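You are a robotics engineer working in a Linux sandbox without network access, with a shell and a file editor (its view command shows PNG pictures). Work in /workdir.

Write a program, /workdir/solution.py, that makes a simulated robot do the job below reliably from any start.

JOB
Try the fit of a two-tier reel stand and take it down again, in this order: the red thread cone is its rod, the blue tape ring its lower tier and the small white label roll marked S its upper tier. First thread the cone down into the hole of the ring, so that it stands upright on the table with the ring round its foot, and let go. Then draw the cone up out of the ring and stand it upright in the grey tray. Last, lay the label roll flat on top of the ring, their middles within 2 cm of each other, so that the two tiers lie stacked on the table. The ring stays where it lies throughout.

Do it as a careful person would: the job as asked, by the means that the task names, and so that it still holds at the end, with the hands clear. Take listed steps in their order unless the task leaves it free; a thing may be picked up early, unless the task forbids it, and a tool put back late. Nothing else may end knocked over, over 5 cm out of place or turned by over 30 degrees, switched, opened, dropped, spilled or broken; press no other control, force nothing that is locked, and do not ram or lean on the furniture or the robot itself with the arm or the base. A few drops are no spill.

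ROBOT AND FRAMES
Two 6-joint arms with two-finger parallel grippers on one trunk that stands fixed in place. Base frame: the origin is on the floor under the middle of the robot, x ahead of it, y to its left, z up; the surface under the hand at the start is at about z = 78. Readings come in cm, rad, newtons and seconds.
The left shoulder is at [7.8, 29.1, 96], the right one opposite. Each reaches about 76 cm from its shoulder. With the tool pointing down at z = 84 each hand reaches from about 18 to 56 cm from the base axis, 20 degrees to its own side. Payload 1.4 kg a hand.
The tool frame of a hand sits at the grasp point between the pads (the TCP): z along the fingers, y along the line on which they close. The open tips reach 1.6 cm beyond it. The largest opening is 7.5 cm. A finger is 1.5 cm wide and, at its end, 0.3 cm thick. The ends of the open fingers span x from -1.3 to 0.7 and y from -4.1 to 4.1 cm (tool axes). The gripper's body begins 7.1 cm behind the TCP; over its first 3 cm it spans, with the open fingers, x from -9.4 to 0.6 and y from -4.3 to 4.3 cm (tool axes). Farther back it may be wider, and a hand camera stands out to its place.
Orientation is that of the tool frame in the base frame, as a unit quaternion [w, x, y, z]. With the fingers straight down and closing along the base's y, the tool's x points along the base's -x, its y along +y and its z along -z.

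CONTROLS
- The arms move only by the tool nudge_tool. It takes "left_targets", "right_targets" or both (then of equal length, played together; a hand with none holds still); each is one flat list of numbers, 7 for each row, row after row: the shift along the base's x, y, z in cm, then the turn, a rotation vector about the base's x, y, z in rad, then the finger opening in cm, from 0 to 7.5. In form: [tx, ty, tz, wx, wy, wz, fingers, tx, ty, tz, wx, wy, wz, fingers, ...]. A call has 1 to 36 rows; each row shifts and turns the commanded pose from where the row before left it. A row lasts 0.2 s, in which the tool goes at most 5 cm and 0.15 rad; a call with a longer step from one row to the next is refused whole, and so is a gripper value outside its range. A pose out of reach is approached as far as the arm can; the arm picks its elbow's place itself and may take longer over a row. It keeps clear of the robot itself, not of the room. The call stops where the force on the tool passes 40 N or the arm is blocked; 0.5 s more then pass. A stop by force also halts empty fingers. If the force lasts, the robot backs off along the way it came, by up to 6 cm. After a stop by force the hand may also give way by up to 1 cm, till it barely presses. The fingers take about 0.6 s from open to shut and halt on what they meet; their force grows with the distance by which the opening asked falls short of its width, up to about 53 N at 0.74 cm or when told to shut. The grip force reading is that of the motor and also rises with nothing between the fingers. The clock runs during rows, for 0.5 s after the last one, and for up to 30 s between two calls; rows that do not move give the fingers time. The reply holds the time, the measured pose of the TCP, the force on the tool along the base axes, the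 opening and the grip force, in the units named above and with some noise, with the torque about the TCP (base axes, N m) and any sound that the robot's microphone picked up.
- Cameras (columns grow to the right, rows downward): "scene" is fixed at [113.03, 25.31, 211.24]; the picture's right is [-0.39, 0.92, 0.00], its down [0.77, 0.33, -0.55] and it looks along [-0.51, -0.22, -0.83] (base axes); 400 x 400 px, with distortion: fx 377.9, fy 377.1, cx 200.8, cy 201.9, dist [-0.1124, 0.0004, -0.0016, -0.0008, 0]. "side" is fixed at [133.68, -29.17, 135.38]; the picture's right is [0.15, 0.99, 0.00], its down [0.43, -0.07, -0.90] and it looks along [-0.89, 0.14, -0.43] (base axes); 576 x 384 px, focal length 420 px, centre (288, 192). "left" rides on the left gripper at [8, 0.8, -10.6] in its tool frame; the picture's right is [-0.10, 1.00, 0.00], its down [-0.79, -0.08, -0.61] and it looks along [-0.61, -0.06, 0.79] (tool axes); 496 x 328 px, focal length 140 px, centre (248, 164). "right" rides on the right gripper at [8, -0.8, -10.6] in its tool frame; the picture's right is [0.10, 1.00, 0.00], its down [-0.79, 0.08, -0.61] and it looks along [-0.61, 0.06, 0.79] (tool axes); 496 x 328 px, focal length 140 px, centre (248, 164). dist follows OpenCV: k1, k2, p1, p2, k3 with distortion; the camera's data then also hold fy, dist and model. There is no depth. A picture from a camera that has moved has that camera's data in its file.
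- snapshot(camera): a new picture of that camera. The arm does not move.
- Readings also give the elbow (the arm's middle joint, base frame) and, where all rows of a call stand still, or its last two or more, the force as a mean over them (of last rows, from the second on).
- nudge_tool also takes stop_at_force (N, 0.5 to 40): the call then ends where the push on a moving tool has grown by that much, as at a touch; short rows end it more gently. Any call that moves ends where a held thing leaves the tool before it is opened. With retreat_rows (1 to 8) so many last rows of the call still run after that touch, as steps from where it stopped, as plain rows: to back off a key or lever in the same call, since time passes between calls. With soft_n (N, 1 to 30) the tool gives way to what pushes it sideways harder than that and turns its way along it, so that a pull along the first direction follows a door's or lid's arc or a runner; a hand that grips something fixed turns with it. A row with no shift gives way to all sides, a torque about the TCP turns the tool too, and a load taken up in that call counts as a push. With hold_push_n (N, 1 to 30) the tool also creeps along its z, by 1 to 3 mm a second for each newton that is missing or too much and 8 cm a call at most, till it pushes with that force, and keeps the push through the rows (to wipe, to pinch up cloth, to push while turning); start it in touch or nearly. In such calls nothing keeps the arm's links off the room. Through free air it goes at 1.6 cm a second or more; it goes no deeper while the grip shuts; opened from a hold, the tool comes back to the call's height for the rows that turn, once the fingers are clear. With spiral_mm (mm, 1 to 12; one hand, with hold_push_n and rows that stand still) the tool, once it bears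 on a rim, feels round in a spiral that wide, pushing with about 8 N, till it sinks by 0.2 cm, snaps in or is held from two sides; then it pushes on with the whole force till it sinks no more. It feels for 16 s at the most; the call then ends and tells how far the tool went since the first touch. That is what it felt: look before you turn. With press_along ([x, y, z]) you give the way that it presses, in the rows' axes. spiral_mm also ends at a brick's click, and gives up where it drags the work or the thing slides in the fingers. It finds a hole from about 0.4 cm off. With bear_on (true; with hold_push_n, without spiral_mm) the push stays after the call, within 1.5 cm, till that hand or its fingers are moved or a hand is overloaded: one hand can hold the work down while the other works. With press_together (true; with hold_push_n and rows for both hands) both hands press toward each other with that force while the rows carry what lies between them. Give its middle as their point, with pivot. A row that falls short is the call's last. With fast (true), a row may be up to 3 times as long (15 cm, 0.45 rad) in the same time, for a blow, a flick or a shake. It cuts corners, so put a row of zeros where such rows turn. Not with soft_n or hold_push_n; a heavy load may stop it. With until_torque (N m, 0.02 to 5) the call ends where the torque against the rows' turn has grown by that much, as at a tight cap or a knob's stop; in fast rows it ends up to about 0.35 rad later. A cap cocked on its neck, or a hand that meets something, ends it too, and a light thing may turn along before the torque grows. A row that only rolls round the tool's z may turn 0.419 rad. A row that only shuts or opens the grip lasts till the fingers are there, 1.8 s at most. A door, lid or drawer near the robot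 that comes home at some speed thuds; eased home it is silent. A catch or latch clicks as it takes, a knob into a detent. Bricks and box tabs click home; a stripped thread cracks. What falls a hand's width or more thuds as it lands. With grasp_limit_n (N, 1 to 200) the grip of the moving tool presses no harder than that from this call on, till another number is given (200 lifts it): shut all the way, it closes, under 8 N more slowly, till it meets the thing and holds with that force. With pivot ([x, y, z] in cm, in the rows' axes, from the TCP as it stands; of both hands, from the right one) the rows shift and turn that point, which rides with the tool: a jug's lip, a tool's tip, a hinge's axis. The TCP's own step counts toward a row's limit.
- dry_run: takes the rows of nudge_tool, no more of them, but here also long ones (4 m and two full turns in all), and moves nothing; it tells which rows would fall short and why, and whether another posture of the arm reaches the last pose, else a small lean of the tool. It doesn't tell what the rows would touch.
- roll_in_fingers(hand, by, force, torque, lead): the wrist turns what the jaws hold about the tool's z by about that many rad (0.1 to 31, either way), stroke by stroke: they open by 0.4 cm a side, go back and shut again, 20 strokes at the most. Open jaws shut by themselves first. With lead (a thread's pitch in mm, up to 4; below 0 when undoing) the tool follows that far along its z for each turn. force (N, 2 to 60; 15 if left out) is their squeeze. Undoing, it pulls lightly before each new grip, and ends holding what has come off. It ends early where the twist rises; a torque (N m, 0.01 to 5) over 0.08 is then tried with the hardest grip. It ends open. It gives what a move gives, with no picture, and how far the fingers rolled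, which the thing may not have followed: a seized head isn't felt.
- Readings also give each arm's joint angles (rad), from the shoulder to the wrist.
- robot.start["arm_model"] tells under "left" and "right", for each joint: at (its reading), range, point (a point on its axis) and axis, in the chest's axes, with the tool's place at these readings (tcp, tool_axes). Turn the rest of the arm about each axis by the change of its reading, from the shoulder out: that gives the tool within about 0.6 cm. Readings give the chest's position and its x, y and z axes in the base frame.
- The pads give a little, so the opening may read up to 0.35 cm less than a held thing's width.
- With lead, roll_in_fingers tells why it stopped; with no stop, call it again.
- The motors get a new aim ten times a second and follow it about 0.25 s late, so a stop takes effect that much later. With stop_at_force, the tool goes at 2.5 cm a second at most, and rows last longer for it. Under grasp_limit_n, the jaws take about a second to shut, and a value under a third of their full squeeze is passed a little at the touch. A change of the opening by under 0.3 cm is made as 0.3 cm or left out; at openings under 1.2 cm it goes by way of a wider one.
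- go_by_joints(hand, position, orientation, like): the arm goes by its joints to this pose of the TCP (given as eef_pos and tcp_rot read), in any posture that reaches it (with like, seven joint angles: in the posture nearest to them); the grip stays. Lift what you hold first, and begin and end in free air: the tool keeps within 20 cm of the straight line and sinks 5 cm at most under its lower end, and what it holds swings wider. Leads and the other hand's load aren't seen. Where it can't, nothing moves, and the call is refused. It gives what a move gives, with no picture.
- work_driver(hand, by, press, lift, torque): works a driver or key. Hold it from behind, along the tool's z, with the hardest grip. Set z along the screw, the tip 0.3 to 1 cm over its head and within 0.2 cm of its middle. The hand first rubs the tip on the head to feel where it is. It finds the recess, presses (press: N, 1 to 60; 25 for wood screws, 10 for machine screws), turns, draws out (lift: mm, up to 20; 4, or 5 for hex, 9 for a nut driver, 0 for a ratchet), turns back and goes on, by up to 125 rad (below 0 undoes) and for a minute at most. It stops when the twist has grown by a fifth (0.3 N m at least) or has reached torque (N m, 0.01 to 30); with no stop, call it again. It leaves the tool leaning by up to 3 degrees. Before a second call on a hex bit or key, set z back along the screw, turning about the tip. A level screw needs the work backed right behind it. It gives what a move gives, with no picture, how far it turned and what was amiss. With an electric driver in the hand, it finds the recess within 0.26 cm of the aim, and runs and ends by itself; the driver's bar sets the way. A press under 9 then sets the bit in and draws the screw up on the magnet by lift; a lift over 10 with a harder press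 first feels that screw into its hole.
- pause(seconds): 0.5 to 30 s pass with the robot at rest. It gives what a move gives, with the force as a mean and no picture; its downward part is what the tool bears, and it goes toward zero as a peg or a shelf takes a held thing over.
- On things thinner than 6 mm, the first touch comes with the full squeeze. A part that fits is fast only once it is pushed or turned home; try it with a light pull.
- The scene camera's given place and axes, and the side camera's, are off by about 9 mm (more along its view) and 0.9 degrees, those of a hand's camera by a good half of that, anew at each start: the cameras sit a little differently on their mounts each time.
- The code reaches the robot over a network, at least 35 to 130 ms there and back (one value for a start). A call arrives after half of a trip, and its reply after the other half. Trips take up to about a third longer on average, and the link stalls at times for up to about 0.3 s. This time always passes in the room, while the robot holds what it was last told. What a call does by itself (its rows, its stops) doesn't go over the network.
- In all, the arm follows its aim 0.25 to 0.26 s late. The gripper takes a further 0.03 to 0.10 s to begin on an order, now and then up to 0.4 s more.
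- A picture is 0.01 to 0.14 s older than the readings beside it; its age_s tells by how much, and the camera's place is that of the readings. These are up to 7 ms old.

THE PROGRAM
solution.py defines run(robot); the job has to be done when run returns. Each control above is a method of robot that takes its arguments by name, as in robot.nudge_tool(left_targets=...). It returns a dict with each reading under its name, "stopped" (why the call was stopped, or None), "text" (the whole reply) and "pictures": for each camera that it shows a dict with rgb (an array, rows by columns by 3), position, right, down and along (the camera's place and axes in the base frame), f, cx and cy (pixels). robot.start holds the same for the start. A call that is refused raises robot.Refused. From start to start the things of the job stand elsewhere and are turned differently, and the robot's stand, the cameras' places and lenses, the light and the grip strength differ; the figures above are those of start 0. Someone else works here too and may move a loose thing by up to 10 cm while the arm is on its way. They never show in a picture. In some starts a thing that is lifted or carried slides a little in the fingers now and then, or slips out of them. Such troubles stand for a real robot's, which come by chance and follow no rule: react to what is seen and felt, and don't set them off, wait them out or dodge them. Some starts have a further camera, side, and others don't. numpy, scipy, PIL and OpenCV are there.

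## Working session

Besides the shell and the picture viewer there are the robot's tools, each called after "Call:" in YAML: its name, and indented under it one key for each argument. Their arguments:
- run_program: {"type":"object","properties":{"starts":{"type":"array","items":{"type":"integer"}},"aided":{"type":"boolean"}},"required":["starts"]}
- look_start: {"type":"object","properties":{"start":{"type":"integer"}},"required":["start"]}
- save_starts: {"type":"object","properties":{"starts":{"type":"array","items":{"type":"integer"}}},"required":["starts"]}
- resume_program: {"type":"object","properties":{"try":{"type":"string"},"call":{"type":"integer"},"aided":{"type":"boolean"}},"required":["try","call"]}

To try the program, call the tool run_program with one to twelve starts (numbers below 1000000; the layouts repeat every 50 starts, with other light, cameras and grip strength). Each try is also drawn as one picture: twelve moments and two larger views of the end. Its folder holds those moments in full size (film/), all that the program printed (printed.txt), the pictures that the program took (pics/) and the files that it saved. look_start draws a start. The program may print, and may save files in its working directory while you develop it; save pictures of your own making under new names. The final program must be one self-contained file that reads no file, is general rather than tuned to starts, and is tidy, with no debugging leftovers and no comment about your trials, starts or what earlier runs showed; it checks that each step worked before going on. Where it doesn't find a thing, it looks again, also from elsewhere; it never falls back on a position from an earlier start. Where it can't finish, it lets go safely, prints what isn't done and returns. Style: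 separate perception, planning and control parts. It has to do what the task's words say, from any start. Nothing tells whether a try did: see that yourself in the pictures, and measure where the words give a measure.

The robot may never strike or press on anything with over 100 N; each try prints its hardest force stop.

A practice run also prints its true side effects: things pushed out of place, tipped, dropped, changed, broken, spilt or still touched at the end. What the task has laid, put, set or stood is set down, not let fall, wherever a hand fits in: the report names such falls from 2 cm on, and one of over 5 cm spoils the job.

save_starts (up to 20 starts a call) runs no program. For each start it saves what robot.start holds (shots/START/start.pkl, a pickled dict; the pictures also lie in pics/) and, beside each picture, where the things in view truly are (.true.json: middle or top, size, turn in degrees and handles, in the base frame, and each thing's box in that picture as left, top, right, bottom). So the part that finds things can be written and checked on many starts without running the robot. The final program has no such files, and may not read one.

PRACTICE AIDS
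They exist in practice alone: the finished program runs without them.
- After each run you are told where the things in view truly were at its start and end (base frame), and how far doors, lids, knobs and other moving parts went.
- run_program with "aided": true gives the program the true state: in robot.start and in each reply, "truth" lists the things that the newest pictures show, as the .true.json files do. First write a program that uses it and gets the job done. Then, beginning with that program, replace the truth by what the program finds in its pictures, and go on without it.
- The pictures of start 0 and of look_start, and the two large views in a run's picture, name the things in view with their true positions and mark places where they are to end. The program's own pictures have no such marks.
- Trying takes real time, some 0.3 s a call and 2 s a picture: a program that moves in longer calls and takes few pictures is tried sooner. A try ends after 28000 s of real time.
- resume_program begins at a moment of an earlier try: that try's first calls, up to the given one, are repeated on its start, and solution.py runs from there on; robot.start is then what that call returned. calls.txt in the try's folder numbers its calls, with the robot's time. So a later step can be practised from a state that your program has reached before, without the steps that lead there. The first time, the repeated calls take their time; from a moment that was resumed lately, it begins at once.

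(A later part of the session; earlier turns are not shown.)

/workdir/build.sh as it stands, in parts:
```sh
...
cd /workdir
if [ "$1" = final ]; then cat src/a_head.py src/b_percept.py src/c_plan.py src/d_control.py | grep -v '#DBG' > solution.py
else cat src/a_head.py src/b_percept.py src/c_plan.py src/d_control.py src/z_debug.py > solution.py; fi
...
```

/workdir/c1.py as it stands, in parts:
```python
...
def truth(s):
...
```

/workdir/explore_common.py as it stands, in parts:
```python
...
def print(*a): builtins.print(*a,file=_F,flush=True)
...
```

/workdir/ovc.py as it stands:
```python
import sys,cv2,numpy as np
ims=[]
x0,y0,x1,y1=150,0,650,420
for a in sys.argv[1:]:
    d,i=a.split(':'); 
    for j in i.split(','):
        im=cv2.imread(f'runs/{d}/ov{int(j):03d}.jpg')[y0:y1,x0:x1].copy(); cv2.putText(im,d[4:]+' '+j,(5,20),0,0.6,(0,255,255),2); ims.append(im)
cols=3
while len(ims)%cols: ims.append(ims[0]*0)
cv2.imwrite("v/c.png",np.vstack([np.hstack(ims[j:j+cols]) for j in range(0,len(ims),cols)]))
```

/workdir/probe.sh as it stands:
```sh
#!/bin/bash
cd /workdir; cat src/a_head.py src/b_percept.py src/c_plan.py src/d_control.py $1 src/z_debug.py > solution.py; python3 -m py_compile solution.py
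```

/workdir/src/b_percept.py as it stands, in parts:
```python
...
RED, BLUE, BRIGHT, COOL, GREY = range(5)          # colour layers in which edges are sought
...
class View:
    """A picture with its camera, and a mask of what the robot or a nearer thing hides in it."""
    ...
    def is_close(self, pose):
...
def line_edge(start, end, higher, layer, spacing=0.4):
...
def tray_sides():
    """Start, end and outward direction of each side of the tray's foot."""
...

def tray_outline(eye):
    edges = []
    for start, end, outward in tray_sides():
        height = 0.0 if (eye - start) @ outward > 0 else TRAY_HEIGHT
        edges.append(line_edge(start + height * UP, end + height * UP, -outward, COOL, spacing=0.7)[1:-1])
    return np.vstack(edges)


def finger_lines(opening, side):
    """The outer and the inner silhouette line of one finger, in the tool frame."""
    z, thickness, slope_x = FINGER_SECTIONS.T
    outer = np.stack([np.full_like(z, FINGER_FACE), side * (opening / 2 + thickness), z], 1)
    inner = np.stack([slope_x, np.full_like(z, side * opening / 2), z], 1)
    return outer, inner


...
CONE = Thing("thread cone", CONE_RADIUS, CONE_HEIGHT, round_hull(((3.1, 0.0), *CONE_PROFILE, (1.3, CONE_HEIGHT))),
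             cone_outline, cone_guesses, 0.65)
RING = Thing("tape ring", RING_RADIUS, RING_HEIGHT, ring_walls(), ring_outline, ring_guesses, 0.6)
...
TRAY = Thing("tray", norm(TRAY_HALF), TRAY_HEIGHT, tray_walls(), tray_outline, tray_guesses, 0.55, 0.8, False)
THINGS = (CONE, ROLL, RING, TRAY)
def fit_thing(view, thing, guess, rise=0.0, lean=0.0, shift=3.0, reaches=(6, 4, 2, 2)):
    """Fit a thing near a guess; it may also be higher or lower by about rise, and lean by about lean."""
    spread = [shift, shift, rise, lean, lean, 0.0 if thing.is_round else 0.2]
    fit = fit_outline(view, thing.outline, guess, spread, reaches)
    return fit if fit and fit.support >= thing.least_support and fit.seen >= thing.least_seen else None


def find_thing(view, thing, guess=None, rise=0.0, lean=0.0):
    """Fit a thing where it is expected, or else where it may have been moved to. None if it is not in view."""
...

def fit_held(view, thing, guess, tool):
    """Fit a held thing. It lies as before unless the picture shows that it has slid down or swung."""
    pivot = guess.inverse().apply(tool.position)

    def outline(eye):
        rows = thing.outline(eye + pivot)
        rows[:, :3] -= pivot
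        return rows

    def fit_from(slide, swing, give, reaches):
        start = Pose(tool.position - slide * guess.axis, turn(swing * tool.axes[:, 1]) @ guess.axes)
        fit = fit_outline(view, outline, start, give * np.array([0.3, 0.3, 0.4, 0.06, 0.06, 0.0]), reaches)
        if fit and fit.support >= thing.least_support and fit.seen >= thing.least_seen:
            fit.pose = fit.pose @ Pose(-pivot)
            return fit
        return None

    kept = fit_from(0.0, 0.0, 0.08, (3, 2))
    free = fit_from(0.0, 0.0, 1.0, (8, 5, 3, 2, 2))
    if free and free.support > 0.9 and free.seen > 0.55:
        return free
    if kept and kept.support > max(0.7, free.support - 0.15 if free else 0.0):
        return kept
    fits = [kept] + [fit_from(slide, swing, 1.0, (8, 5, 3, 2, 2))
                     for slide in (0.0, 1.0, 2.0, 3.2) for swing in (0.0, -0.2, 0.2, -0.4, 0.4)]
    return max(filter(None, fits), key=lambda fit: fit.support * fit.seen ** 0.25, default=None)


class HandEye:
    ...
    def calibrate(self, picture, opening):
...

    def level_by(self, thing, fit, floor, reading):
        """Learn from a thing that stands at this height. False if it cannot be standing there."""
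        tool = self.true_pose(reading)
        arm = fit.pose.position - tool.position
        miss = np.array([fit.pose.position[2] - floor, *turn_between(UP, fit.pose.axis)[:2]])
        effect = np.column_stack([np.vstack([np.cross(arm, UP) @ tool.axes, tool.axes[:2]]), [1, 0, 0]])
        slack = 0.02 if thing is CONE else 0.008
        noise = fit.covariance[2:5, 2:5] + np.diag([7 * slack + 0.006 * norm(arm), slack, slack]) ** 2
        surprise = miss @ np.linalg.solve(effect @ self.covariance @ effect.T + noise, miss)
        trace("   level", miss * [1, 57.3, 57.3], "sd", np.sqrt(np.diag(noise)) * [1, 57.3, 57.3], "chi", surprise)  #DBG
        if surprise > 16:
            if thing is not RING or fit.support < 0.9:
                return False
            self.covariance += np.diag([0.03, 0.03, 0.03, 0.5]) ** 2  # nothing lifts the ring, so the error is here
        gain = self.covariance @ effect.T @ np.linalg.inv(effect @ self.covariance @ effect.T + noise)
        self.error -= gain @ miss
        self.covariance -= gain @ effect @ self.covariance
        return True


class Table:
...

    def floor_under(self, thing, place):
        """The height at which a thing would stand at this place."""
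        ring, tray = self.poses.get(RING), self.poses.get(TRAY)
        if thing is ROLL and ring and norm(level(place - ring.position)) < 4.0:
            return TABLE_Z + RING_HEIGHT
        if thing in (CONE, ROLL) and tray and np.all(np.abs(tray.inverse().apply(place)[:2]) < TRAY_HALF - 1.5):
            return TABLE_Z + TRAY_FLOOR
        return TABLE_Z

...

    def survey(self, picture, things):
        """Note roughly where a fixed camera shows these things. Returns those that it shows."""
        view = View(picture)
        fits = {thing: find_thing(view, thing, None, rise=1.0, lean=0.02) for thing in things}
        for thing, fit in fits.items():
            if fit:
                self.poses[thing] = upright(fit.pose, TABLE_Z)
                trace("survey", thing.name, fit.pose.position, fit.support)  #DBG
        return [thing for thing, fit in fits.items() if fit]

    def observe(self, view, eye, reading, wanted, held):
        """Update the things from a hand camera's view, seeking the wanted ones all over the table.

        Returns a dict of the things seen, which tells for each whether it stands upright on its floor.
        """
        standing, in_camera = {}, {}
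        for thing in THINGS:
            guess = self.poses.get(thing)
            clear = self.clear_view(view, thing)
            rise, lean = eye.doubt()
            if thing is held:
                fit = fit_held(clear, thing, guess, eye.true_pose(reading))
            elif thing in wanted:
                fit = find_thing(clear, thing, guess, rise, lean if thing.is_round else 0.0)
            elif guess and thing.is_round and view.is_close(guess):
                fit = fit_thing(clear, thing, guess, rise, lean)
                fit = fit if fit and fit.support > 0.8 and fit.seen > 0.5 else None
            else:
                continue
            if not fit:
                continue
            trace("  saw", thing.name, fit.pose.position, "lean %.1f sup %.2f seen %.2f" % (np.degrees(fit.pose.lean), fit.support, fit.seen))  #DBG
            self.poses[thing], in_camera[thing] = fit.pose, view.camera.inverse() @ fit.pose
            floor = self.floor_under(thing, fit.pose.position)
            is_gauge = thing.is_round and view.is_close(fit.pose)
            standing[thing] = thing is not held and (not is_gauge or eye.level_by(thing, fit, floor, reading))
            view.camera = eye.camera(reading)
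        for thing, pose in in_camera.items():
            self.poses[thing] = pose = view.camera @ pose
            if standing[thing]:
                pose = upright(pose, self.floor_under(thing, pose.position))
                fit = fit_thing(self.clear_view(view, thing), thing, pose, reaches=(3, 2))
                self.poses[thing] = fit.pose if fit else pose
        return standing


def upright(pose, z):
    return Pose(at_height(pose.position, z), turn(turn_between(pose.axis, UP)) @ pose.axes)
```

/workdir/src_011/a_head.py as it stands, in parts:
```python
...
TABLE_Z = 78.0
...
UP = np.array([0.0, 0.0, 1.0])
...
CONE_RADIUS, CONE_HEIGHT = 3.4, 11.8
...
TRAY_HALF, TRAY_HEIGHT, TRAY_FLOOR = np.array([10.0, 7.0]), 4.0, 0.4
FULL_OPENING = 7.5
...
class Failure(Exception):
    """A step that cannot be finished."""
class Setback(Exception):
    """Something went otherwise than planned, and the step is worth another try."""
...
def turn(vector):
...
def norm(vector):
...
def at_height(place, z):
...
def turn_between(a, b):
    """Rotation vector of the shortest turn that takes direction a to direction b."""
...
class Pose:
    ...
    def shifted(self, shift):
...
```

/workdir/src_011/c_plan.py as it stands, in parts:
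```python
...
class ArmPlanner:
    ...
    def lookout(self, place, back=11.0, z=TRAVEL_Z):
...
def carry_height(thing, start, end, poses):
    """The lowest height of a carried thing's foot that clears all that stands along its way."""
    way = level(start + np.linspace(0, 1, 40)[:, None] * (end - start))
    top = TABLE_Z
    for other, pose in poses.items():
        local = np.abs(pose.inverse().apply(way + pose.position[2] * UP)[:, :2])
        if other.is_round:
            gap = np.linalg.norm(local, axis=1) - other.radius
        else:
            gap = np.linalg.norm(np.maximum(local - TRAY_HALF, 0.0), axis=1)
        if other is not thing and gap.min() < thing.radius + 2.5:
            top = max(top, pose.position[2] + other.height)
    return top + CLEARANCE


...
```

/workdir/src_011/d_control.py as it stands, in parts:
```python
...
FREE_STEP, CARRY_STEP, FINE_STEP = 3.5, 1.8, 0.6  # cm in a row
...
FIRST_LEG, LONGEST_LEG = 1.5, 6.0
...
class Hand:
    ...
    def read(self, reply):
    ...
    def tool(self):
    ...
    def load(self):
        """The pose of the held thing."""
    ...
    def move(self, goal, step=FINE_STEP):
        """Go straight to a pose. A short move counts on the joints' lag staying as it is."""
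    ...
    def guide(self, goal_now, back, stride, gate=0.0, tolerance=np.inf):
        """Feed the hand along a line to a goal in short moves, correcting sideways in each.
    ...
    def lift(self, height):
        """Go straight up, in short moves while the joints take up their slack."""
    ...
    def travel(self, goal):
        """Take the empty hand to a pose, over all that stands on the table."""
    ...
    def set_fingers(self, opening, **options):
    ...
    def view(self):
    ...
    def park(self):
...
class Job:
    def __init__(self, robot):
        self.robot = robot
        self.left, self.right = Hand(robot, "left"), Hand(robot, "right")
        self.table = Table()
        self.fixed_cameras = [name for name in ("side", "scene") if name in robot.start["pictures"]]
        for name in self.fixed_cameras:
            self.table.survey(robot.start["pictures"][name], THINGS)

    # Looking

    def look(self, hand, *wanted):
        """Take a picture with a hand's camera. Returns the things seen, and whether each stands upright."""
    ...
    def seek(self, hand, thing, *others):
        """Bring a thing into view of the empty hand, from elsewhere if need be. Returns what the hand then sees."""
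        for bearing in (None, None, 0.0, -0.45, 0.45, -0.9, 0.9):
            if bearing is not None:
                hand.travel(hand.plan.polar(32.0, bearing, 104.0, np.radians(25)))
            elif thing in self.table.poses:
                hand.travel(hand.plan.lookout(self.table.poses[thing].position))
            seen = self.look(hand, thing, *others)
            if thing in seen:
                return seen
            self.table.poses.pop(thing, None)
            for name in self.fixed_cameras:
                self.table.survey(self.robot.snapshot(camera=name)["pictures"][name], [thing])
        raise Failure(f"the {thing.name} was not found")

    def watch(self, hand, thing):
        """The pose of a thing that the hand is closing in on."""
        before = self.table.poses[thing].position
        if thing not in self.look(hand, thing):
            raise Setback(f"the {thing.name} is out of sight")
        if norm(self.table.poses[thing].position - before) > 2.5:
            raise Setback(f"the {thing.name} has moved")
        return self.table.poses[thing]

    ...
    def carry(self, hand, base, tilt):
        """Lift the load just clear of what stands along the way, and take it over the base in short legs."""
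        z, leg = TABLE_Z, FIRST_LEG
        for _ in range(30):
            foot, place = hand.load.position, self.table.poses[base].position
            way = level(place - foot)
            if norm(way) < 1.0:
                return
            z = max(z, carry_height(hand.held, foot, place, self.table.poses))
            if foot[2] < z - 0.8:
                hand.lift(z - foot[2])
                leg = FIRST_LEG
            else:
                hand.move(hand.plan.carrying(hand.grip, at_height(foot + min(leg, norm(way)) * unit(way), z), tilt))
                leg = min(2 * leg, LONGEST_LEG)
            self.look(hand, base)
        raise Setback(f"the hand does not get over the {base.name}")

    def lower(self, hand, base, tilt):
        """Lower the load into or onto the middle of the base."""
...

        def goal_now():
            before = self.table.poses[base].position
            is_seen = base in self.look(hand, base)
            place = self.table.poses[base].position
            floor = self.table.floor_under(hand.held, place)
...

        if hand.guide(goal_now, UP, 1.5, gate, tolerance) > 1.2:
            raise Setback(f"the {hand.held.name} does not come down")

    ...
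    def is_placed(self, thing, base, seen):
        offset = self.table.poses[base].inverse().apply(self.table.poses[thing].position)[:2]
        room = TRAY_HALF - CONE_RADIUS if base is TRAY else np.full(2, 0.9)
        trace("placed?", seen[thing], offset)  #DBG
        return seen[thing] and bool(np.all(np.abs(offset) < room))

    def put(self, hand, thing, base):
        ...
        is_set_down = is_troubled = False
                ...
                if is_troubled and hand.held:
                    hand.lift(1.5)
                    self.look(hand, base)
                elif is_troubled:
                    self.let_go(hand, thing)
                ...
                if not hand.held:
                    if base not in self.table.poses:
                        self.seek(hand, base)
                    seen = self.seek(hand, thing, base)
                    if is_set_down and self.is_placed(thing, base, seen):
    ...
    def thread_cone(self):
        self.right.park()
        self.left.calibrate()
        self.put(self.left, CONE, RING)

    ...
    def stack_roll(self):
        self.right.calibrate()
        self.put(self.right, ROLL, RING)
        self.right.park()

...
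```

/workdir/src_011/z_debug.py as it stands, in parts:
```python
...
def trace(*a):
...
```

```bash
cd /workdir && python3 - <<'E'
p='src/b_percept.py'; s=open(p).read()
a=s.index('def tray_outline'); b=s.index('def finger_lines')
s=s[:a]+'''def tray_outline(eye):
    """The foot of the near walls and, counting for less, the rim of the far ones."""
    edges = []
    for start, end, outward in tray_sides():
        height, spacing = (0.0, 0.45) if (eye - start) @ outward > 0 else (TRAY_HEIGHT, 0.9)
        edges.append(line_edge(start + height * UP, end + height * UP, -outward, COOL, spacing)[1:-1])
    return np.vstack(edges)


'''+s[b:]
a=s.index('    def survey(self'); b=s.index('    def observe(self')
s=s[:a]+s[b:]
s=s.replace('''def fit_held(view''','''def rough_pose(picture, thing):
    """About where a fixed camera shows a thing, or None."""
    fit = find_thing(View(picture), thing, None, rise=1.0, lean=0.02)
    trace("survey", thing.name, fit and fit.pose.position, fit and fit.support)  #DBG
    return fit and upright(fit.pose, TABLE_Z)


def fit_held(view''')
a=s.index('def upright(pose'); s=s[:a].rstrip()+'\n'
s=s.replace('''    def level_by(self, thing, fit, floor, reading):
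        """Learn from a thing that stands at this height. False if it cannot be standing there."""
''','''    def level_by(self, thing, fit, floor, reading, is_close):
        """Whether a thing can be standing upright at this height. If so, and if it is close, learn from it."""
''')
s=s.replace('''        if surprise > 16:
            if thing is not RING or fit.support < 0.9:
                return False
''','''        if not is_close:
            return surprise < 25 or thing is RING
        if surprise > 16:
            if thing is not RING or fit.support < 0.9:
                return False
''')
s=s.replace('''            elif thing in wanted:
                fit = find_thing(clear, thing, guess, rise, lean if thing.is_round else 0.0)
            elif guess and thing.is_round and view.is_close(guess):
''','''            elif thing in wanted:
                fit = find_thing(clear, thing, guess, rise, lean)
            elif guess and view.is_close(guess):
''')
s=s.replace('''    spread = [shift, shift, rise, lean, lean, 0.0 if thing.is_round else 0.2]
''','''    spread = [shift, shift, rise] + ([lean, lean, 0.0] if thing.is_round else [0.0, 0.0, 0.2])
''')
s=s.replace('''            is_gauge = thing.is_round and view.is_close(fit.pose)
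            standing[thing] = thing is not held and (not is_gauge or eye.level_by(thing, fit, floor, reading))
''','''            standing[thing] = thing is TRAY or (
                thing is not held and eye.level_by(thing, fit, floor, reading, view.is_close(fit.pose)))
''')
open(p,'w').write(s)

p='src/a_head.py'; s=open(p).read()
s=s.rstrip()+'''


def upright(pose, z):
    return Pose(at_height(pose.position, z), turn(turn_between(pose.axis, UP)) @ pose.axes)


'''
open(p,'w').write(s)

p='src/d_control.py'; s=open(p).read()
s=s.replace('''        self.fixed_cameras = [name for name in ("side", "scene") if name in robot.start["pictures"]]
        for name in self.fixed_cameras:
            self.table.survey(robot.start["pictures"][name], THINGS)

    # Looking
''','''        self.fixed_cameras = [name for name in ("scene", "side") if name in robot.start["pictures"]]
        self.tray_marks = None
        for thing in THINGS:
            self.table.note_first(thing, (rough_pose(robot.start["pictures"][c], thing) for c in self.fixed_cameras))

    # Looking

    def survey(self, thing):
        """About where each fixed camera now shows a thing."""
        return [rough_pose(self.robot.snapshot(camera=c)["pictures"][c], thing) for c in self.fixed_cameras]
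''')
s=s.replace('''            self.table.poses.pop(thing, None)
            for name in self.fixed_cameras:
                self.table.survey(self.robot.snapshot(camera=name)["pictures"][name], [thing])
        raise Failure(f"the {thing.name} was not found")
''','''            self.table.note_first(thing, self.survey(thing))
        raise Failure(f"the {thing.name} was not found")

    def sight(self, hand, base):
        """Look at the load and at where it is to go. Returns whether that place is known well enough."""
        if base is TRAY:
            self.look(hand)
            return True
        return base in self.look(hand, base)

    def check_tray(self):
        """The hand's camera sees too little of the tray from over it, so the fixed ones tell whether it has moved."""
        marks, self.tray_marks = self.tray_marks, self.survey(TRAY)
        pairs = [(mark, now) for mark, now in zip(marks, self.tray_marks) if mark and now]
        trace("tray shift", *[now.position - mark.position for mark, now in pairs])  #DBG
        if pairs and all(norm(now.position - mark.position) > 1.8 for mark, now in pairs):
            mark, now = pairs[0]
            self.table.poses[TRAY] = now.shifted(self.table.poses[TRAY].position - mark.position)
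            raise Setback("the tray has moved")
        self.tray_marks = marks
''')
s=s.replace('''                leg = min(2 * leg, LONGEST_LEG)
            self.look(hand, base)
''','''                leg = min(2 * leg, LONGEST_LEG)
            self.sight(hand, base)
''')
s=s.replace("is_seen = base in self.look(hand, base)","is_seen = self.sight(hand, base)")
s=s.replace('''        if hand.guide(goal_now, UP''','''        if base is TRAY:
            self.check_tray()
        if hand.guide(goal_now, UP''')
s=s.replace('''                    hand.lift(1.5)
                    self.look(hand, base)
''','''                    hand.lift(1.5)
                    self.sight(hand, base)
''')
s=s.replace('''                    if base not in self.table.poses:
                        self.seek(hand, base)
''','''                    if not hand.eye.is_calibrated:
                        hand.calibrate()
                    if base not in self.table.poses:
                        self.seek(hand, base)
                    if base is TRAY and self.tray_marks is None:
                        self.seek(hand, TRAY)
                        self.tray_marks = self.survey(TRAY)
''')
s=s.replace("        self.left.calibrate()\n","").replace("        self.right.calibrate()\n","")
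s=s.replace('''        room = TRAY_HALF - CONE_RADIUS if base is TRAY else np.full(2, 0.9)
        trace("placed?", seen[thing], offset)  #DBG
        return seen[thing] and bool(np.all(np.abs(offset) < room))
''','''        trace("placed?", seen[thing], offset)  #DBG
        return seen[thing] and bool(np.all(np.abs(offset) < TRAY_HALF - 2.0) if base is TRAY else norm(offset) < 1.4)
''')
open(p,'w').write(s)
p='src/b_percept.py'; s=open(p).read()
s=s.replace('''    def floor_under(self''','''    def note_first(self, thing, sightings):
        """Take the first of these sightings that found the thing; with none, its place is unknown."""
        self.poses.pop(thing, None)
        pose = next(filter(None, sightings), None)
        if pose:
            self.poses[thing] = pose

    def floor_under(self''')
open(p,'w').write(s)
E
tail -5 src/a_head.py | cat -A | tail -5; head -3 src/b_percept.py; ./build.sh; cat t1.py | head -40
```

```text
$
def upright(pose, z):$
    return Pose(at_height(pose.position, z), turn(turn_between(pose.axis, UP)) @ pose.axes)$
$
$
# -------------------------------------------------------------------------------------------- perception

RED, BLUE, BRIGHT, COOL, GREY = range(5)          # colour layers in which edges are sought
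import time,sys
exec(open('src/a_head.py').read()+open('src/b_percept.py').read())
from c1 import truth
import pickle
N={CONE:'thread cone',RING:'masking tape',ROLL:'label roll',TRAY:'label tray'}
for s in range(30):
    d=pickle.load(open(f'shots/{s}/start.pkl','rb'));T=truth(s); line='%2d'%s
    for c in('scene','side'):
        v=View(d['pictures'][c]); t=time.time()
        for th,n in N.items():
            f=find_thing(v,th,None,1.0,0.02); tp=np.array(T[n].get('centre',T[n].get('top')))
            line+=' | %4.1f %.2f'%(norm((f.pose.position-tp)[:2]),f.support) if f else ' |    --    '
        line+=' %.1fs ||'%(time.time()-t)
    print(line)
```

```bash
cd /workdir && python3 t1.py | awk '{print $1, $12,$13, "||", $26,$27}' | paste - - - 
```

```text
0 2.4 1.00 || 0.5 1.00	1 1.1 1.00 || 1.5 0.99	2 0.8 0.85 || 0.3 0.81
3 0.7 1.00 || 1.5 0.95	4 2.2 1.00 || 0.3 1.00	5 1.9 1.00 || 1.2 1.00
6 1.4 0.94 || 0.3 1.00	7 0.9 0.95 || 1.0 0.93	8 0.5 1.00 || 1.5 1.00
9 2.3 1.00 || 0.5 0.99	10 0.7 1.00 || 0.2 0.87	11 0.9 1.00 || 1.1 1.00
12 2.8 1.00 || 1.3 0.98	13 0.8 1.00 || 0.2 1.00	14 1.8 1.00 || 0.5 1.00
15 0.9 1.00 || 1.3 1.00	16 2.2 0.99 || 1.3 0.96	17 1.6 1.00 || 0.4 0.97
18 0.9 1.00 || 0.8 0.74	19 1.9 1.00 || 1.4 0.99	20 0.4 1.00 || 2.0 0.92
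21 1.8 1.00 || 1.5 0.99	22 1.8 1.00 || 2.5 0.96	23 2.1 0.96 || 1.6 1.00
24 0.7 1.00 || 2.0 0.83	25 1.8 1.00 || 1.9 0.97	26 0.7 0.97 || 0.8 0.89
27 2.2 1.00 || 1.3 0.94	28 1.0 1.00 || 0.8 0.86	29 1.5 1.00 || 0.1 0.98
```

Call:
run_program:
  starts: [1,5,9,2,11,12,13,14,15,22]
  aided: true

```text
start 1: the program ran to its end; ended at 209 s after 196 calls; force stops 0; side effects: none; picture: runs/012_start1/film.png
truly, at the start (base frame, cm): thread cone middle [42.7, 18.3, 83.9], turned 44.0 degrees; olive table leaf top [51.5, -3.0, 78.0], turned -90.0 degrees; label tray top [60.9, 36.9, 78.4], turned 18.0 degrees; label roll middle [52.2, -19.4, 80.9], turned -22.0 degrees; masking tape middle [57.9, -1.6, 79.2], turned -90.0 degrees
truly, at the end (base frame, cm): thread cone middle [60.5, 36.9, 84.3], turned 69.0 degrees; olive table leaf top [51.5, -3.0, 78.0], turned -90.0 degrees; label tray top [60.9, 36.9, 78.4], turned 18.0 degrees; label roll middle [58.0, -1.2, 83.4], turned -6.0 degrees; masking tape middle [57.7, -1.5, 79.2], turned -90.0 degrees; sorting tray middle [60.9, 36.9, 80.0], turned 18.0 degrees

start 5: the program ran to its end; ended at 197 s after 209 calls; force stops 0; side effects: none; picture: runs/012_start5/film.png
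truly, at the start (base frame, cm): thread cone middle [46.3, 8.0, 83.9], turned -89.0 degrees; olive table leaf top [51.5, -8.0, 78.0], turned -90.0 degrees; label tray top [57.7, 26.3, 78.4], turned 89.0 degrees; label roll middle [52.7, -20.3, 80.9], turned 164.0 degrees; masking tape middle [61.1, 6.2, 79.2], turned -90.0 degrees; sorting tray middle [57.7, 26.3, 80.0], turned 89.0 degrees
truly, at the end (base frame, cm): thread cone middle [61.0, 25.4, 84.3], turned -64.0 degrees; olive table leaf top [51.5, -8.0, 78.0], turned -90.0 degrees; label tray top [57.8, 26.3, 78.4], turned 89.0 degrees; label roll middle [61.2, 6.3, 83.4], turned -170.0 degrees; masking tape middle [61.1, 6.2, 79.2], turned -90.0 degrees; sorting tray middle [57.8, 26.3, 80.0], turned 89.0 degrees

start 9: the program ran to its end; ended at 221 s after 197 calls; force stops 0; side effects: none; picture: runs/012_start9/film.png
truly, at the start (base frame, cm): thread cone middle [36.3, 4.7, 83.9], turned -151.0 degrees; olive table leaf top [46.5, -8.0, 78.0], turned -90.0 degrees; label tray top [55.8, 33.4, 78.4], turned -33.0 degrees; label roll middle [48.3, -34.0, 80.9], turned -170.0 degrees; masking tape middle [55.8, -11.2, 79.2], turned -90.0 degrees; sorting tray middle [55.8, 33.4, 80.0], turned -33.0 degrees
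truly, at the end (base frame, cm): thread cone middle [55.8, 33.2, 84.3], turned -105.0 degrees; olive table leaf top [46.5, -8.0, 78.0], turned -90.0 degrees; label tray top [55.8, 33.4, 78.4], turned -33.0 degrees; label roll middle [55.8, -11.0, 83.4], turned -143.0 degrees; masking tape middle [55.6, -11.1, 79.2], turned -90.0 degrees; sorting tray middle [55.8, 33.4, 80.0], turned -33.0 degrees

start 2: the program ran to its end; ended at 178 s after 182 calls; force stops 0; side effects: none; picture: runs/012_start2/film.png
truly, at the start (base frame, cm): thread cone middle [48.9, 17.4, 83.9], turned -85.0 degrees; olive table leaf top [51.5, -3.0, 78.0], turned -90.0 degrees; label tray top [54.7, 35.8, 78.4], turned -132.0 degrees; label roll middle [43.0, -13.0, 80.9], turned -31.0 degrees; masking tape middle [48.6, 4.1, 79.2], turned -90.0 degrees; sorting tray middle [54.7, 35.8, 80.0], turned -132.0 degrees
truly, at the end (base frame, cm): thread cone middle [54.4, 35.7, 84.3], turned -62.0 degrees; olive table leaf top [51.5, -3.0, 78.0], turned -90.0 degrees; label tray top [54.7, 35.8, 78.4], turned -132.0 degrees; label roll middle [48.6, 4.1, 83.4], turned -17.0 degrees; masking tape middle [48.6, 4.1, 79.2], turned -90.0 degrees; sorting tray middle [54.7, 35.8, 80.0], turned -132.0 degrees

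start 11: the program ran to its end; ended at 202 s after 195 calls; force stops 0; side effects: none; picture: runs/012_start11/film.png
truly, at the start (base frame, cm): thread cone middle [35.5, 4.6, 83.9], turned -171.0 degrees; olive table leaf top [41.5, -13.0, 78.0], turned -90.0 degrees; label tray top [52.4, 23.6, 78.4], turned -174.0 degrees; label roll middle [44.2, -22.9, 80.9], turned -6.0 degrees; masking tape middle [52.2, -3.6, 79.2], turned -90.0 degrees; sorting tray middle [52.4, 23.6, 80.0], turned -174.0 degrees; shirt back panel middle [69.0, -19.1, 78.3], its own corners [[59.4, 9.8, 78.3], [60.0, -47.5, 78.2], [63.8, -45.6, 78.4], [71.1, -3.0, 78.5]], 57% lying open
truly, at the end (base frame, cm): thread cone middle [52.3, 24.0, 84.3], turned -136.0 degrees; olive table leaf top [41.5, -13.0, 78.0], turned -90.0 degrees; label tray top [52.4, 23.6, 78.4], turned -174.0 degrees; label roll middle [52.7, -4.1, 83.4], turned 14.0 degrees; masking tape middle [52.2, -3.6, 79.2], turned -90.0 degrees; sorting tray middle [52.4, 23.6, 80.0], turned -174.0 degrees

start 12: the program ran to its end; ended at 200 s after 187 calls; force stops 0; side effects: none; picture: runs/012_start12/film.png
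truly, at the start (base frame, cm): thread cone middle [38.6, 12.2, 83.9], turned 132.0 degrees; olive table leaf top [46.5, -8.0, 78.0], turned -90.0 degrees; label tray top [45.3, 30.8, 78.4], turned -139.0 degrees; label roll middle [44.2, -37.5, 80.9], turned -69.0 degrees; masking tape middle [42.6, -3.4, 79.2], turned -90.0 degrees; sorting tray middle [45.3, 30.8, 80.0], turned -139.0 degrees
truly, at the end (base frame, cm): thread cone middle [45.3, 30.8, 84.3], turned 162.0 degrees; olive table leaf top [46.5, -8.0, 78.0], turned -90.0 degrees; label tray top [45.3, 30.8, 78.4], turned -139.0 degrees; label roll middle [42.9, -3.6, 83.4], turned -21.0 degrees; masking tape middle [42.5, -3.3, 79.2], turned -90.0 degrees; sorting tray middle [45.3, 30.8, 80.0], turned -139.0 degrees

start 13: the program ran to its end; ended at 208 s after 201 calls; force stops 0; side effects: none; picture: runs/012_start13/film.png
truly, at the start (base frame, cm): thread cone middle [45.4, 12.1, 83.9], turned 137.0 degrees; olive table leaf top [51.5, -13.0, 78.0], turned -90.0 degrees; label tray top [62.2, 30.2, 78.4], turned -174.0 degrees; label roll middle [48.2, -36.7, 80.9], turned 14.0 degrees; masking tape middle [58.8, -2.3, 79.2], turned -90.0 degrees; sorting tray middle [62.2, 30.2, 80.0], turned -174.0 degrees
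truly, at the end (base frame, cm): thread cone middle [61.6, 31.0, 84.3], turned 163.0 degrees; olive table leaf top [51.5, -13.0, 78.0], turned -90.0 degrees; label tray top [62.2, 30.2, 78.4], turned -174.0 degrees; label roll middle [58.9, -2.4, 83.4], turned 54.0 degrees; masking tape middle [58.8, -2.3, 79.2], turned -90.0 degrees; sorting tray middle [62.2, 30.2, 80.0], turned -174.0 degrees

start 14: the program ran to its end; ended at 241 s after 240 calls; force stops 0; side effects: none; picture: runs/012_start14/film.png
truly, at the start (base frame, cm): thread cone middle [36.0, 16.3, 83.9], turned -87.0 degrees; olive table leaf top [41.5, -13.0, 78.0], turned -90.0 degrees; label tray top [50.0, 17.0, 78.4], turned -90.0 degrees; label roll middle [44.5, -28.6, 80.9], turned 87.0 degrees; masking tape middle [44.1, -6.3, 79.2], turned -90.0 degrees; sorting tray middle [50.0, 17.0, 80.0], turned -90.0 degrees
truly, at the end (base frame, cm): thread cone middle [50.1, 17.7, 84.3], turned -81.0 degrees; olive table leaf top [41.5, -13.0, 78.0], turned -90.0 degrees; label tray top [50.0, 17.0, 78.4], turned -90.0 degrees; label roll middle [44.1, -6.8, 83.4], turned 119.0 degrees; masking tape middle [44.0, -6.2, 79.2], turned -90.0 degrees; sorting tray middle [50.0, 17.0, 80.0], turned -90.0 degrees

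start 15: the program ran to its end; ended at 184 s after 178 calls; force stops 0; side effects: none; picture: runs/012_start15/film.png
truly, at the start (base frame, cm): thread cone middle [40.2, -1.8, 83.9], turned 169.0 degrees; olive table leaf top [46.5, -8.0, 78.0], turned -90.0 degrees; label tray top [55.3, 28.5, 78.4], turned -23.0 degrees; label roll middle [53.0, -17.2, 80.9], turned -11.0 degrees; masking tape middle [56.0, -0.5, 79.2], turned -90.0 degrees; sorting tray middle [55.3, 28.5, 80.0], turned -23.0 degrees
truly, at the end (base frame, cm): thread cone middle [55.2, 28.6, 84.3], turned -148.0 degrees; olive table leaf top [46.5, -8.0, 78.0], turned -90.0 degrees; label tray top [55.3, 28.5, 78.4], turned -23.0 degrees; label roll middle [56.1, -0.4, 83.4], turned 5.0 degrees; masking tape middle [56.0, -0.5, 79.2], turned -90.0 degrees; sorting tray middle [55.3, 28.5, 80.0], turned -23.0 degrees

start 22: the program ran to its end; ended at 196 s after 194 calls; force stops 0; side effects: none; picture: runs/012_start22/film.png
truly, at the start (base frame, cm): thread cone middle [41.5, 1.1, 83.9], turned 89.0 degrees; olive table leaf top [46.5, -8.0, 78.0], turned -90.0 degrees; label tray top [51.4, 26.9, 78.4], turned -166.0 degrees; label roll middle [46.0, -18.9, 80.9], turned 153.0 degrees; masking tape middle [56.7, -1.3, 79.2], turned -90.0 degrees; sorting tray middle [51.4, 26.9, 80.0], turned -166.0 degrees
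truly, at the end (base frame, cm): thread cone middle [50.5, 26.9, 84.3], turned 113.0 degrees; olive table leaf top [46.5, -8.0, 78.0], turned -90.0 degrees; label tray top [51.4, 26.9, 78.4], turned -166.0 degrees; label roll middle [56.5, -1.2, 83.4], turned 168.0 degrees; masking tape middle [56.5, -1.3, 79.2], turned -90.0 degrees; sorting tray middle [51.4, 26.9, 80.0], turned -166.0 degrees
```

```bash
cd /workdir && python3 summ.py 012; grep -H "tray shift" runs/012_*/out.txt | sed 's/  */ /g; s/runs.//; s/.out.txt//'; grep -n "tray" runs/012_start5/out.txt | cut -c1-250 | sed 's/  */ /g'
```

```text
012_start1 196  ringmove 0.2 roll-ring 0.4 z83.4 t0 m0.96 T45 P+[-0.70.43] T36 P+[-0.730.02] m0.98 T39 P+[0.20.23]
012_start2 182  ringmove 0.0 roll-ring 0.0 z83.4 t0 m0.95 T24 P+[-0.170.11] T24 P+[-0.480.18] m1.0 T29 P+[0.020.]
012_start5 209  ringmove 0.0 roll-ring 0.1 z83.4 t0 m0.97 T36 !the thread cone has moved T34 P+[-0.50.28] T31 P+[-0.85-0.36] m0.96 T53 P+[-0.1-0.03]
012_start9 197  ringmove 0.2 roll-ring 0.2 z83.4 t0 m0.99 T49 !the thread cone has moved T40 P+[0.71-0.41] T47 P+[0.320.38] m0.97 T24 P+[0.1-0.05]
012_start11 195  ringmove 0.0 roll-ring 0.7 z83.4 t0 m0.95 T34 P+[-0.220.36] T27 P+[-0.450.44] m0.97 T24 P+[0.49-0.58]
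012_start12 187  ringmove 0.1 roll-ring 0.5 z83.4 t0 m0.92 T24 P+[-0.420.29] T24 P+[-0.190.01] m0.97 T24 P+[0.39-0.22]
012_start13 201  ringmove 0.0 roll-ring 0.1 z83.4 t0 m0.99 T44 P+[-0.450.09] T37 P+[-0.790.79] m0.97 T33 P+[0.05-0.23]
012_start14 240  ringmove 0.1 roll-ring 0.6 z83.4 t0 m0.93 T24 !the thread cone has moved T24 !the thread cone has slipped out of the fingers T24 P+[-0.480.34] T24 P+[0.710.25] m1.0 T24 P+[0.18-0.5]
012_start15 178  ringmove 0.0 roll-ring 0.1 z83.4 t0 m0.95 T36 P+[-0.250.23] T35 P+[0.44-0.01] m0.97 T29 P+[0.080.03]
012_start22 194  ringmove 0.2 roll-ring 0.1 z83.4 t0 m0.91 T33 !the thread cone has moved T28 P+[-0.650.29] T35 P+[-1.310.27] m0.97 T33 P+[-0.0.02]
012_start1:tray shift [-0.06 -0.05 0. ] [ 0.19 -0. 0. ]
012_start11:tray shift [-0.02 -0. 0. ] [ 0.09 -0.03 0. ]
012_start12:tray shift [ 0.22 -0.01 0. ] [-0.15 0.15 0. ]
012_start13:tray shift [-0.01 -0.02 0. ] [0.02 0.01 0. ]
012_start14:tray shift [ 0.05 -0.14 0. ] [0.05 0. 0. ]
012_start15:tray shift [-0.07 0.08 0. ] [0.05 0.02 0. ]
012_start2:tray shift [0.09 0.62 0. ] [0.03 0.02 0. ]
012_start22:tray shift [-0.16 0.05 0. ] [ 0.17 -0.23 0. ]
012_start5:tray shift [ 0.25 -0.03 0. ] [ 0.02 -0.02 0. ]
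012_start9:tray shift [ 0.09 -0.04 0. ] [0.02 0.03 0. ]
4:survey tray [58.64 27.89 78.07] 1.0
164: saw tray [57.86 26.27 77.34] lean 0.0 sup 1.00 seen 1.00
165:LOOK 66 left tcp [46.85 28.02 97.52] err [ 0.3 4.3 -0.5] -1.34 tray [57.44 26.08 78. ] T[57.7, 26.3] z78.0 t0
166:survey tray [58.66 27.89 78.11] 1.0
167:survey tray [56.47 26.28 78.32] 1.0
171: saw tray [61.1 25.3 77.43] lean 0.0 sup 0.65 seen 0.81
172:LOOK 70 left tcp [49.37 10.27 98. ] err [ 0.3 4.3 -0.5] -1.34 cone [60.05 5.72 78. ] T[61.2, 6.2] z78.0 t0 | tray [61.1 25.3 78. ] T[57.7, 26.3] z78.0 t0
173:== put thread cone tray tilt 31.0
312:survey tray [58.91 27.86 78.56] 0.89
313:survey tray [56.49 26.26 78.34] 0.92
314:tray shift [ 0.25 -0.03 0. ] [ 0.02 -0.02 0. ]
374: saw tray [60.42 26.01 78.06] lean 0.0 sup 0.86 seen 0.90
375:LOOK 142 left tcp [49.15 25.93 97.42] err [-0. 4.2 -0.7] -0.74 cone [60.8 25.15 78.4 ] T[61.0, 25.4] z78.4 t0 | tray [60.46 26.01 78. ] T[57.8, 26.3] z78.0 t0
```

```bash
cd /workdir && for d in runs/012_*; do echo $d; grep -A3 "saw tray" $d/out.txt | grep "saw tray\|LOOK" | sed 's/  */ /g' | awk '/saw tray/{s=$(NF-2)" "$NF; next} {n=index($0,"tray ["); print "   ",$2, s, substr($0,n,45)}'; done; python3 ovc.py 012_start5:66,70,142
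```

```text
runs/012_start1
    63 0.73 1.00 tray [60.47 37.27 78. ] T[60.9, 36.9] z78.0 t
    140 0.85 0.89 tray [60.65 37.2 78. ] T[60.9, 36.9] z78.0 t0
runs/012_start11
    59 0.84 1.00 tray [52.37 24.07 78. ] T[52.4, 23.6] z78.0 t
    139 0.89 0.91 tray [52.52 24.18 78. ] T[52.4, 23.6] z78.0 t
runs/012_start12
    60 1.00 1.00 tray [45.17 30.94 78. ] T[45.3, 30.8] z78.0 t
    125 1.00 0.90 tray [45.19 31.04 78. ] T[45.3, 30.8] z78.0 t
runs/012_start13
    59 0.75 1.00 tray [61.89 31.24 78. ] T[62.2, 30.2] z78.0 t
    137 0.81 0.90 tray [62.13 30.83 78. ] T[62.2, 30.2] z78.0 t
runs/012_start14
    112 0.99 1.00 tray [49.96 17.58 78. ] T[50.0, 17.0] z78.0 t
    178 1.00 0.90 tray [50.05 17.53 78. ] T[50.0, 17.0] z78.0 t
runs/012_start15
    57 0.82 1.00 tray [55.18 28.72 78. ] T[55.3, 28.5] z78.0 t
    125 0.89 0.91 tray [55.25 28.76 78. ] T[55.3, 28.5] z78.0 t
runs/012_start2
    12 0.90 0.93 tray [55.27 36.16 78. ] T[54.7, 35.8] z78.0 t
    16 0.87 0.86 tray [55.31 36.19 78. ] T[54.7, 35.8] z78.0 t
    59 1.00 1.00 tray [54.58 35.93 78. ] T[54.7, 35.8] z78.0 t
    126 1.00 0.90 tray [54.66 35.71 78. ] T[54.7, 35.8] z78.0 t
runs/012_start22
    67 0.69 0.98 tray [50.68 26.92 78. ] T[51.4, 26.9] z78.0 t
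    136 1.00 0.91 tray [51.28 27.02 78. ] T[51.4, 26.9] z78.0 t
runs/012_start5
    66 1.00 1.00 tray [57.44 26.08 78. ] T[57.7, 26.3] z78.0 t
    70 0.65 0.81 tray [61.1 25.3 78. ] T[57.7, 26.3] z78.0 t0
    142 0.86 0.90 tray [60.46 26.01 78. ] T[57.8, 26.3] z78.0 t
runs/012_start9
    65 0.88 0.92 tray [55.48 33.32 78. ] T[55.8, 33.4] z78.0 t
    140 0.95 0.90 tray [55.47 32.96 78. ] T[55.8, 33.4] z78.0 t
```

```bash
cd /workdir && cat > t8.py <<'E'
from lk import *
from c1 import truth
E=[]
for s in range(30):
    d=pickle.load(open(f'shots/{s}/start.pkl','rb'));T=truth(s)
    tt=np.array(T['label tray']['top'])-T['masking tape']['centre']
    e=[(rough_pose(d['pictures'][c],TRAY).position-rough_pose(d['pictures'][c],RING).position-tt)[:2] for c in('scene','side')]
    E.append(e)
E=np.array(E); print(E.mean(0),E.std(0),np.abs(E).max(0),sep='\n')
E
python3 t8.py
```

```text
[[ 0.3  -0.1 ]
 [-0.19 -0.02]]
[[0.33 0.34]
 [0.49 0.36]]
[[1.25 0.79]
 [1.14 1.32]]
```

```bash
cd /workdir && python3 - <<'E'
p='src/b_percept.py'; s=open(p).read()
s=s.replace("            elif guess and view.is_close(guess):\n","            elif guess and thing.is_round and view.is_close(guess):\n")
s=s.replace('''    def note_first(self, thing, sightings):
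        """Take the first of these sightings that found the thing; with none, its place is unknown."""
        self.poses.pop(thing, None)
        pose = next(filter(None, sightings), None)
        if pose:
            self.poses[thing] = pose
''','''    def survey(self, pictures, thing):
        """Note about where the fixed cameras show a thing. If none does, its place is unknown."""
        self.poses.pop(thing, None)
        pose = next(filter(None, (rough_pose(picture, thing) for picture in pictures)), None)
        if pose:
            self.poses[thing] = pose

    def locate_tray(self, pictures):
        """Place the tray by how the fixed cameras show it to lie from the ring, which a hand has seen from close."""
        before, ring, sightings = self.poses[TRAY], self.poses[RING], []
        for picture in pictures:
            tray, mark = rough_pose(picture, TRAY), rough_pose(picture, RING)
            if tray and mark and norm(ring.position - mark.position) < 5.0:
                sightings.append(tray.shifted(ring.position - mark.position))
        self.poses[TRAY] = min(sightings, key=lambda pose: norm(pose.position - before.position), default=before)
        trace("tray at", self.poses[TRAY].position, len(sightings))  #DBG
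''')
open(p,'w').write(s)
p='src/c_plan.py'; s=open(p).read()
s=s.replace("thing.radius + 2.5:","thing.radius + 3.5:")
open(p,'w').write(s)
p='src/d_control.py'; s=open(p).read()
s=s.replace('''        self.tray_marks = None
        for thing in THINGS:
            self.table.note_first(thing, (rough_pose(robot.start["pictures"][c], thing) for c in self.fixed_cameras))
''','''        for thing in THINGS:
            self.table.survey([robot.start["pictures"][name] for name in self.fixed_cameras], thing)
''')
s=s.replace('''    def survey(self, thing):
        """About where each fixed camera now shows a thing."""
        return [rough_pose(self.robot.snapshot(camera=c)["pictures"][c], thing) for c in self.fixed_cameras]
''','''    def fixed_pictures(self):
        return [self.robot.snapshot(camera=name)["pictures"][name] for name in self.fixed_cameras]
''')
s=s.replace("self.table.note_first(thing, self.survey(thing))","self.table.survey(self.fixed_pictures(), thing)")
a=s.index('    def sight(self'); b=s.index('    def watch(')
s=s[:a]+s[b:]
s=s.replace('''            self.sight(hand, base)
        raise''','''            self.look(hand, RING)
        raise''')
s=s.replace("is_seen = self.sight(hand, base)","is_seen = RING in self.look(hand, RING) or base is TRAY")
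s=s.replace('''        if base is TRAY:
            self.check_tray()
''','')
s=s.replace("self.sight(hand, base)","self.look(hand, RING)")
s=s.replace('''                    if base is TRAY and self.tray_marks is None:
                        self.seek(hand, TRAY)
                        self.tray_marks = self.survey(TRAY)
''','')
open(p,'w').write(s)
E
sed -n '/^class Job/,$p' src/d_control.py | sed -n 1,50p >/dev/null; grep -n "look(" src/d_control.py
```

```text
157:    def look(self, hand, *wanted):
165:        trace_look(self, hand, view, seen)  #DBG
175:            seen = self.look(hand, thing, *others)
184:        if thing not in self.look(hand, thing):
209:        self.look(hand)
228:            self.look(hand, RING)
237:            is_seen = RING in self.look(hand, RING) or base is TRAY
270:                    self.look(hand, RING)
```

```bash
cd /workdir && python3 - <<'E'
import pickle
st,log=pickle.load(open('runs/012_start14/log.pkl','rb'))
print([t for t in st['truth'] if t['name']=='thread cone'])
print(st['arm_model']['left'])
E
cat src/p_hole.py | head -20; grep -h "thread cone has slipped" -B6 -A1 runs/012_start14/out.txt | cut -c1-220
```

```text
[{'name': 'thread cone', 'centre': [36.0, 16.3, 83.9], 'size': [6.8, 6.8, 11.8], 'yaw': -87.0, 'tilt': 0, 'foot_top_z': [78.0, 89.8]}]
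{'at': [0.54699, 0.28082, 0.0, 1.44531, 1.41249, 1.56434, 0.54332], 'range': [[-2.58309, 3.01942], [-1.53589, 2.05949], [0.0, 0.0], [0.03491, 3.05433], [-1.53589, 1.53589], [0.03491, 3.10669], [-2.05949, 2.05949]], 'point': [[6.0, 30.0, -4.09], [7.71, 28.96, 0.0], [7.71, 28.96, 0.0], [13.96, 25.15, 25.37], [35.42, 12.08, 27.5], [38.81, 10.02, 20.11], [35.44, 12.05, 16.57]], 'axis': [[0.0, 0.0, -1.0], [0.5201, 0.8541, 0.0], [0.0, 0.0, 0.0], [0.5201, 0.8541, 0.0], [0.5201, 0.8541, 0.0], [0.8541, -0.5201, 0.0029], [0.0008, 0.0071, 1.0]], 'slides': [False, False, False, False, False, False, False], 'tcp': [31.03, 11.97, 3.48], 'tool_axes': [[-1.0, 0.0038, 0.0008], [0.0038, 1.0, -0.0071], [-0.0008, -0.0071, -1.0]]}

def run(robot):
    job = Job(robot)
    hand = job.right
    job.left.park()
    hand.calibrate()
    job.seek(hand, ROLL)
    tilt = np.radians(20)
    hand.set_fingers(ROLL_GRIP_OPENING)
    def goal(depth, ahead):
        roll = job.table.poses[ROLL]
        hole = roll.apply([0.0, 0.0, ROLL_HEIGHT])
        axes = hand.plan.pose(hole, tilt).axes
        corner = hole - depth * UP + ahead * np.cross(axes[:, 1], UP)
        return Pose(corner - axes @ [FINGER_FACE, -(ROLL_GRIP_OPENING / 2 + 0.1), FINGER_TIP], axes)
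    def where():
        roll = job.table.poses[ROLL]
        c = hand.tool.apply([FINGER_FACE, -(hand.width / 2 + 0.1), FINGER_TIP]) - roll.apply([0, 0, ROLL_HEIGHT])
        o = hand.plan.outward(roll.position)
        trace("CORNER ahead %.2f left %.2f depth %.2f" % (c @ o, c @ np.cross(UP, o), -c[2]))
 send [ 1.47 -5.88 -0.01] moved [ 1.58 -5.9   0.02] lead [ 0.01 -0.55  0.44] F [-3.8, 3.4, -3.3] w 5.5 26.2   t 54.4
  saw thread cone [41.45  5.31 83.45] lean 0.1 sup 1.00 seen 0.71
  saw tape ring [44.19 -6.5  78.09] lean 0.7 sup 0.99 seen 0.55
   level [ 0.09 -0.22  0.67] sd [0.3  1.03 0.95] chi 0.38
LOOK 48 left tcp [41.87  5.02 90.87] err [ 1.   0.5 -0.4] 0.07 cone* [41.48  5.32 83.38] ax[-0.2  0.1] T[41.6, 5.5] z83.2 t1 | ring [44.26 -6.53 78.  ] T[44.1, -6.3] z78.0 t0
 send [ 1.38 -5.88  0.02] moved [ 1.54 -3.29  0.7 ] lead [0. 0. 0.] F [-0.6, -1.1, 1.5] w 1.03 0.6 stopped in row 7 (left hand): the held thing left the tool; the commanded pose is now the measured one  t 57.8
!! SETBACK the thread cone has slipped out of the fingers
 send [0. 0. 0.] moved [-0.08 -0.1   0.01] lead [ 0.08  0.1  -0.01] F [1.2, -0.7, -0.2] w 7.49 0.1   t 59.4
```

```bash
cd /workdir && cat > src/p_topple.py <<'E'

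def topple(job, yaw=None):
    hand = job.left
    job.right.park()
    hand.calibrate()
    job.seek(hand, CONE, RING)
    place = job.table.poses[CONE].position
    yaw = np.radians(_TRUTH["thread cone"]["yaw"]) if yaw is None else yaw
    way = np.array([np.cos(yaw), np.sin(yaw), 0.0])
    trace("TOPPLE toward", way, "outward", hand.plan.outward(place))
    hand.set_fingers(1.5)
    hand.move(hand.plan.pose(at_height(place - 6.5 * way, 96), 0.3), CARRY_STEP)
    hand.move(hand.plan.pose(at_height(place - 6.5 * way, 88.5), 0.3), CARRY_STEP)
    try:
        hand.move(hand.plan.pose(at_height(place + 5.5 * way, 89), 0.3), 1.2)
    except Setback as e:
        trace("topple setback", e)
    hand.move(hand.tool.shifted(8 * UP), CARRY_STEP)
    hand.set_fingers(FULL_OPENING)
    return place + 7 * way


def run(robot):
    job = Job(robot)
    place = topple(job)
    hand = job.left
    job.table.poses.pop(CONE)
    for back, z in ((11, 98), (4, 90)):
        hand.travel(hand.plan.lookout(place, back, z))
        job.look(hand, RING)
    job.fixed_pictures()
E
./probe.sh src/p_topple.py
```

```text
(no output)
```

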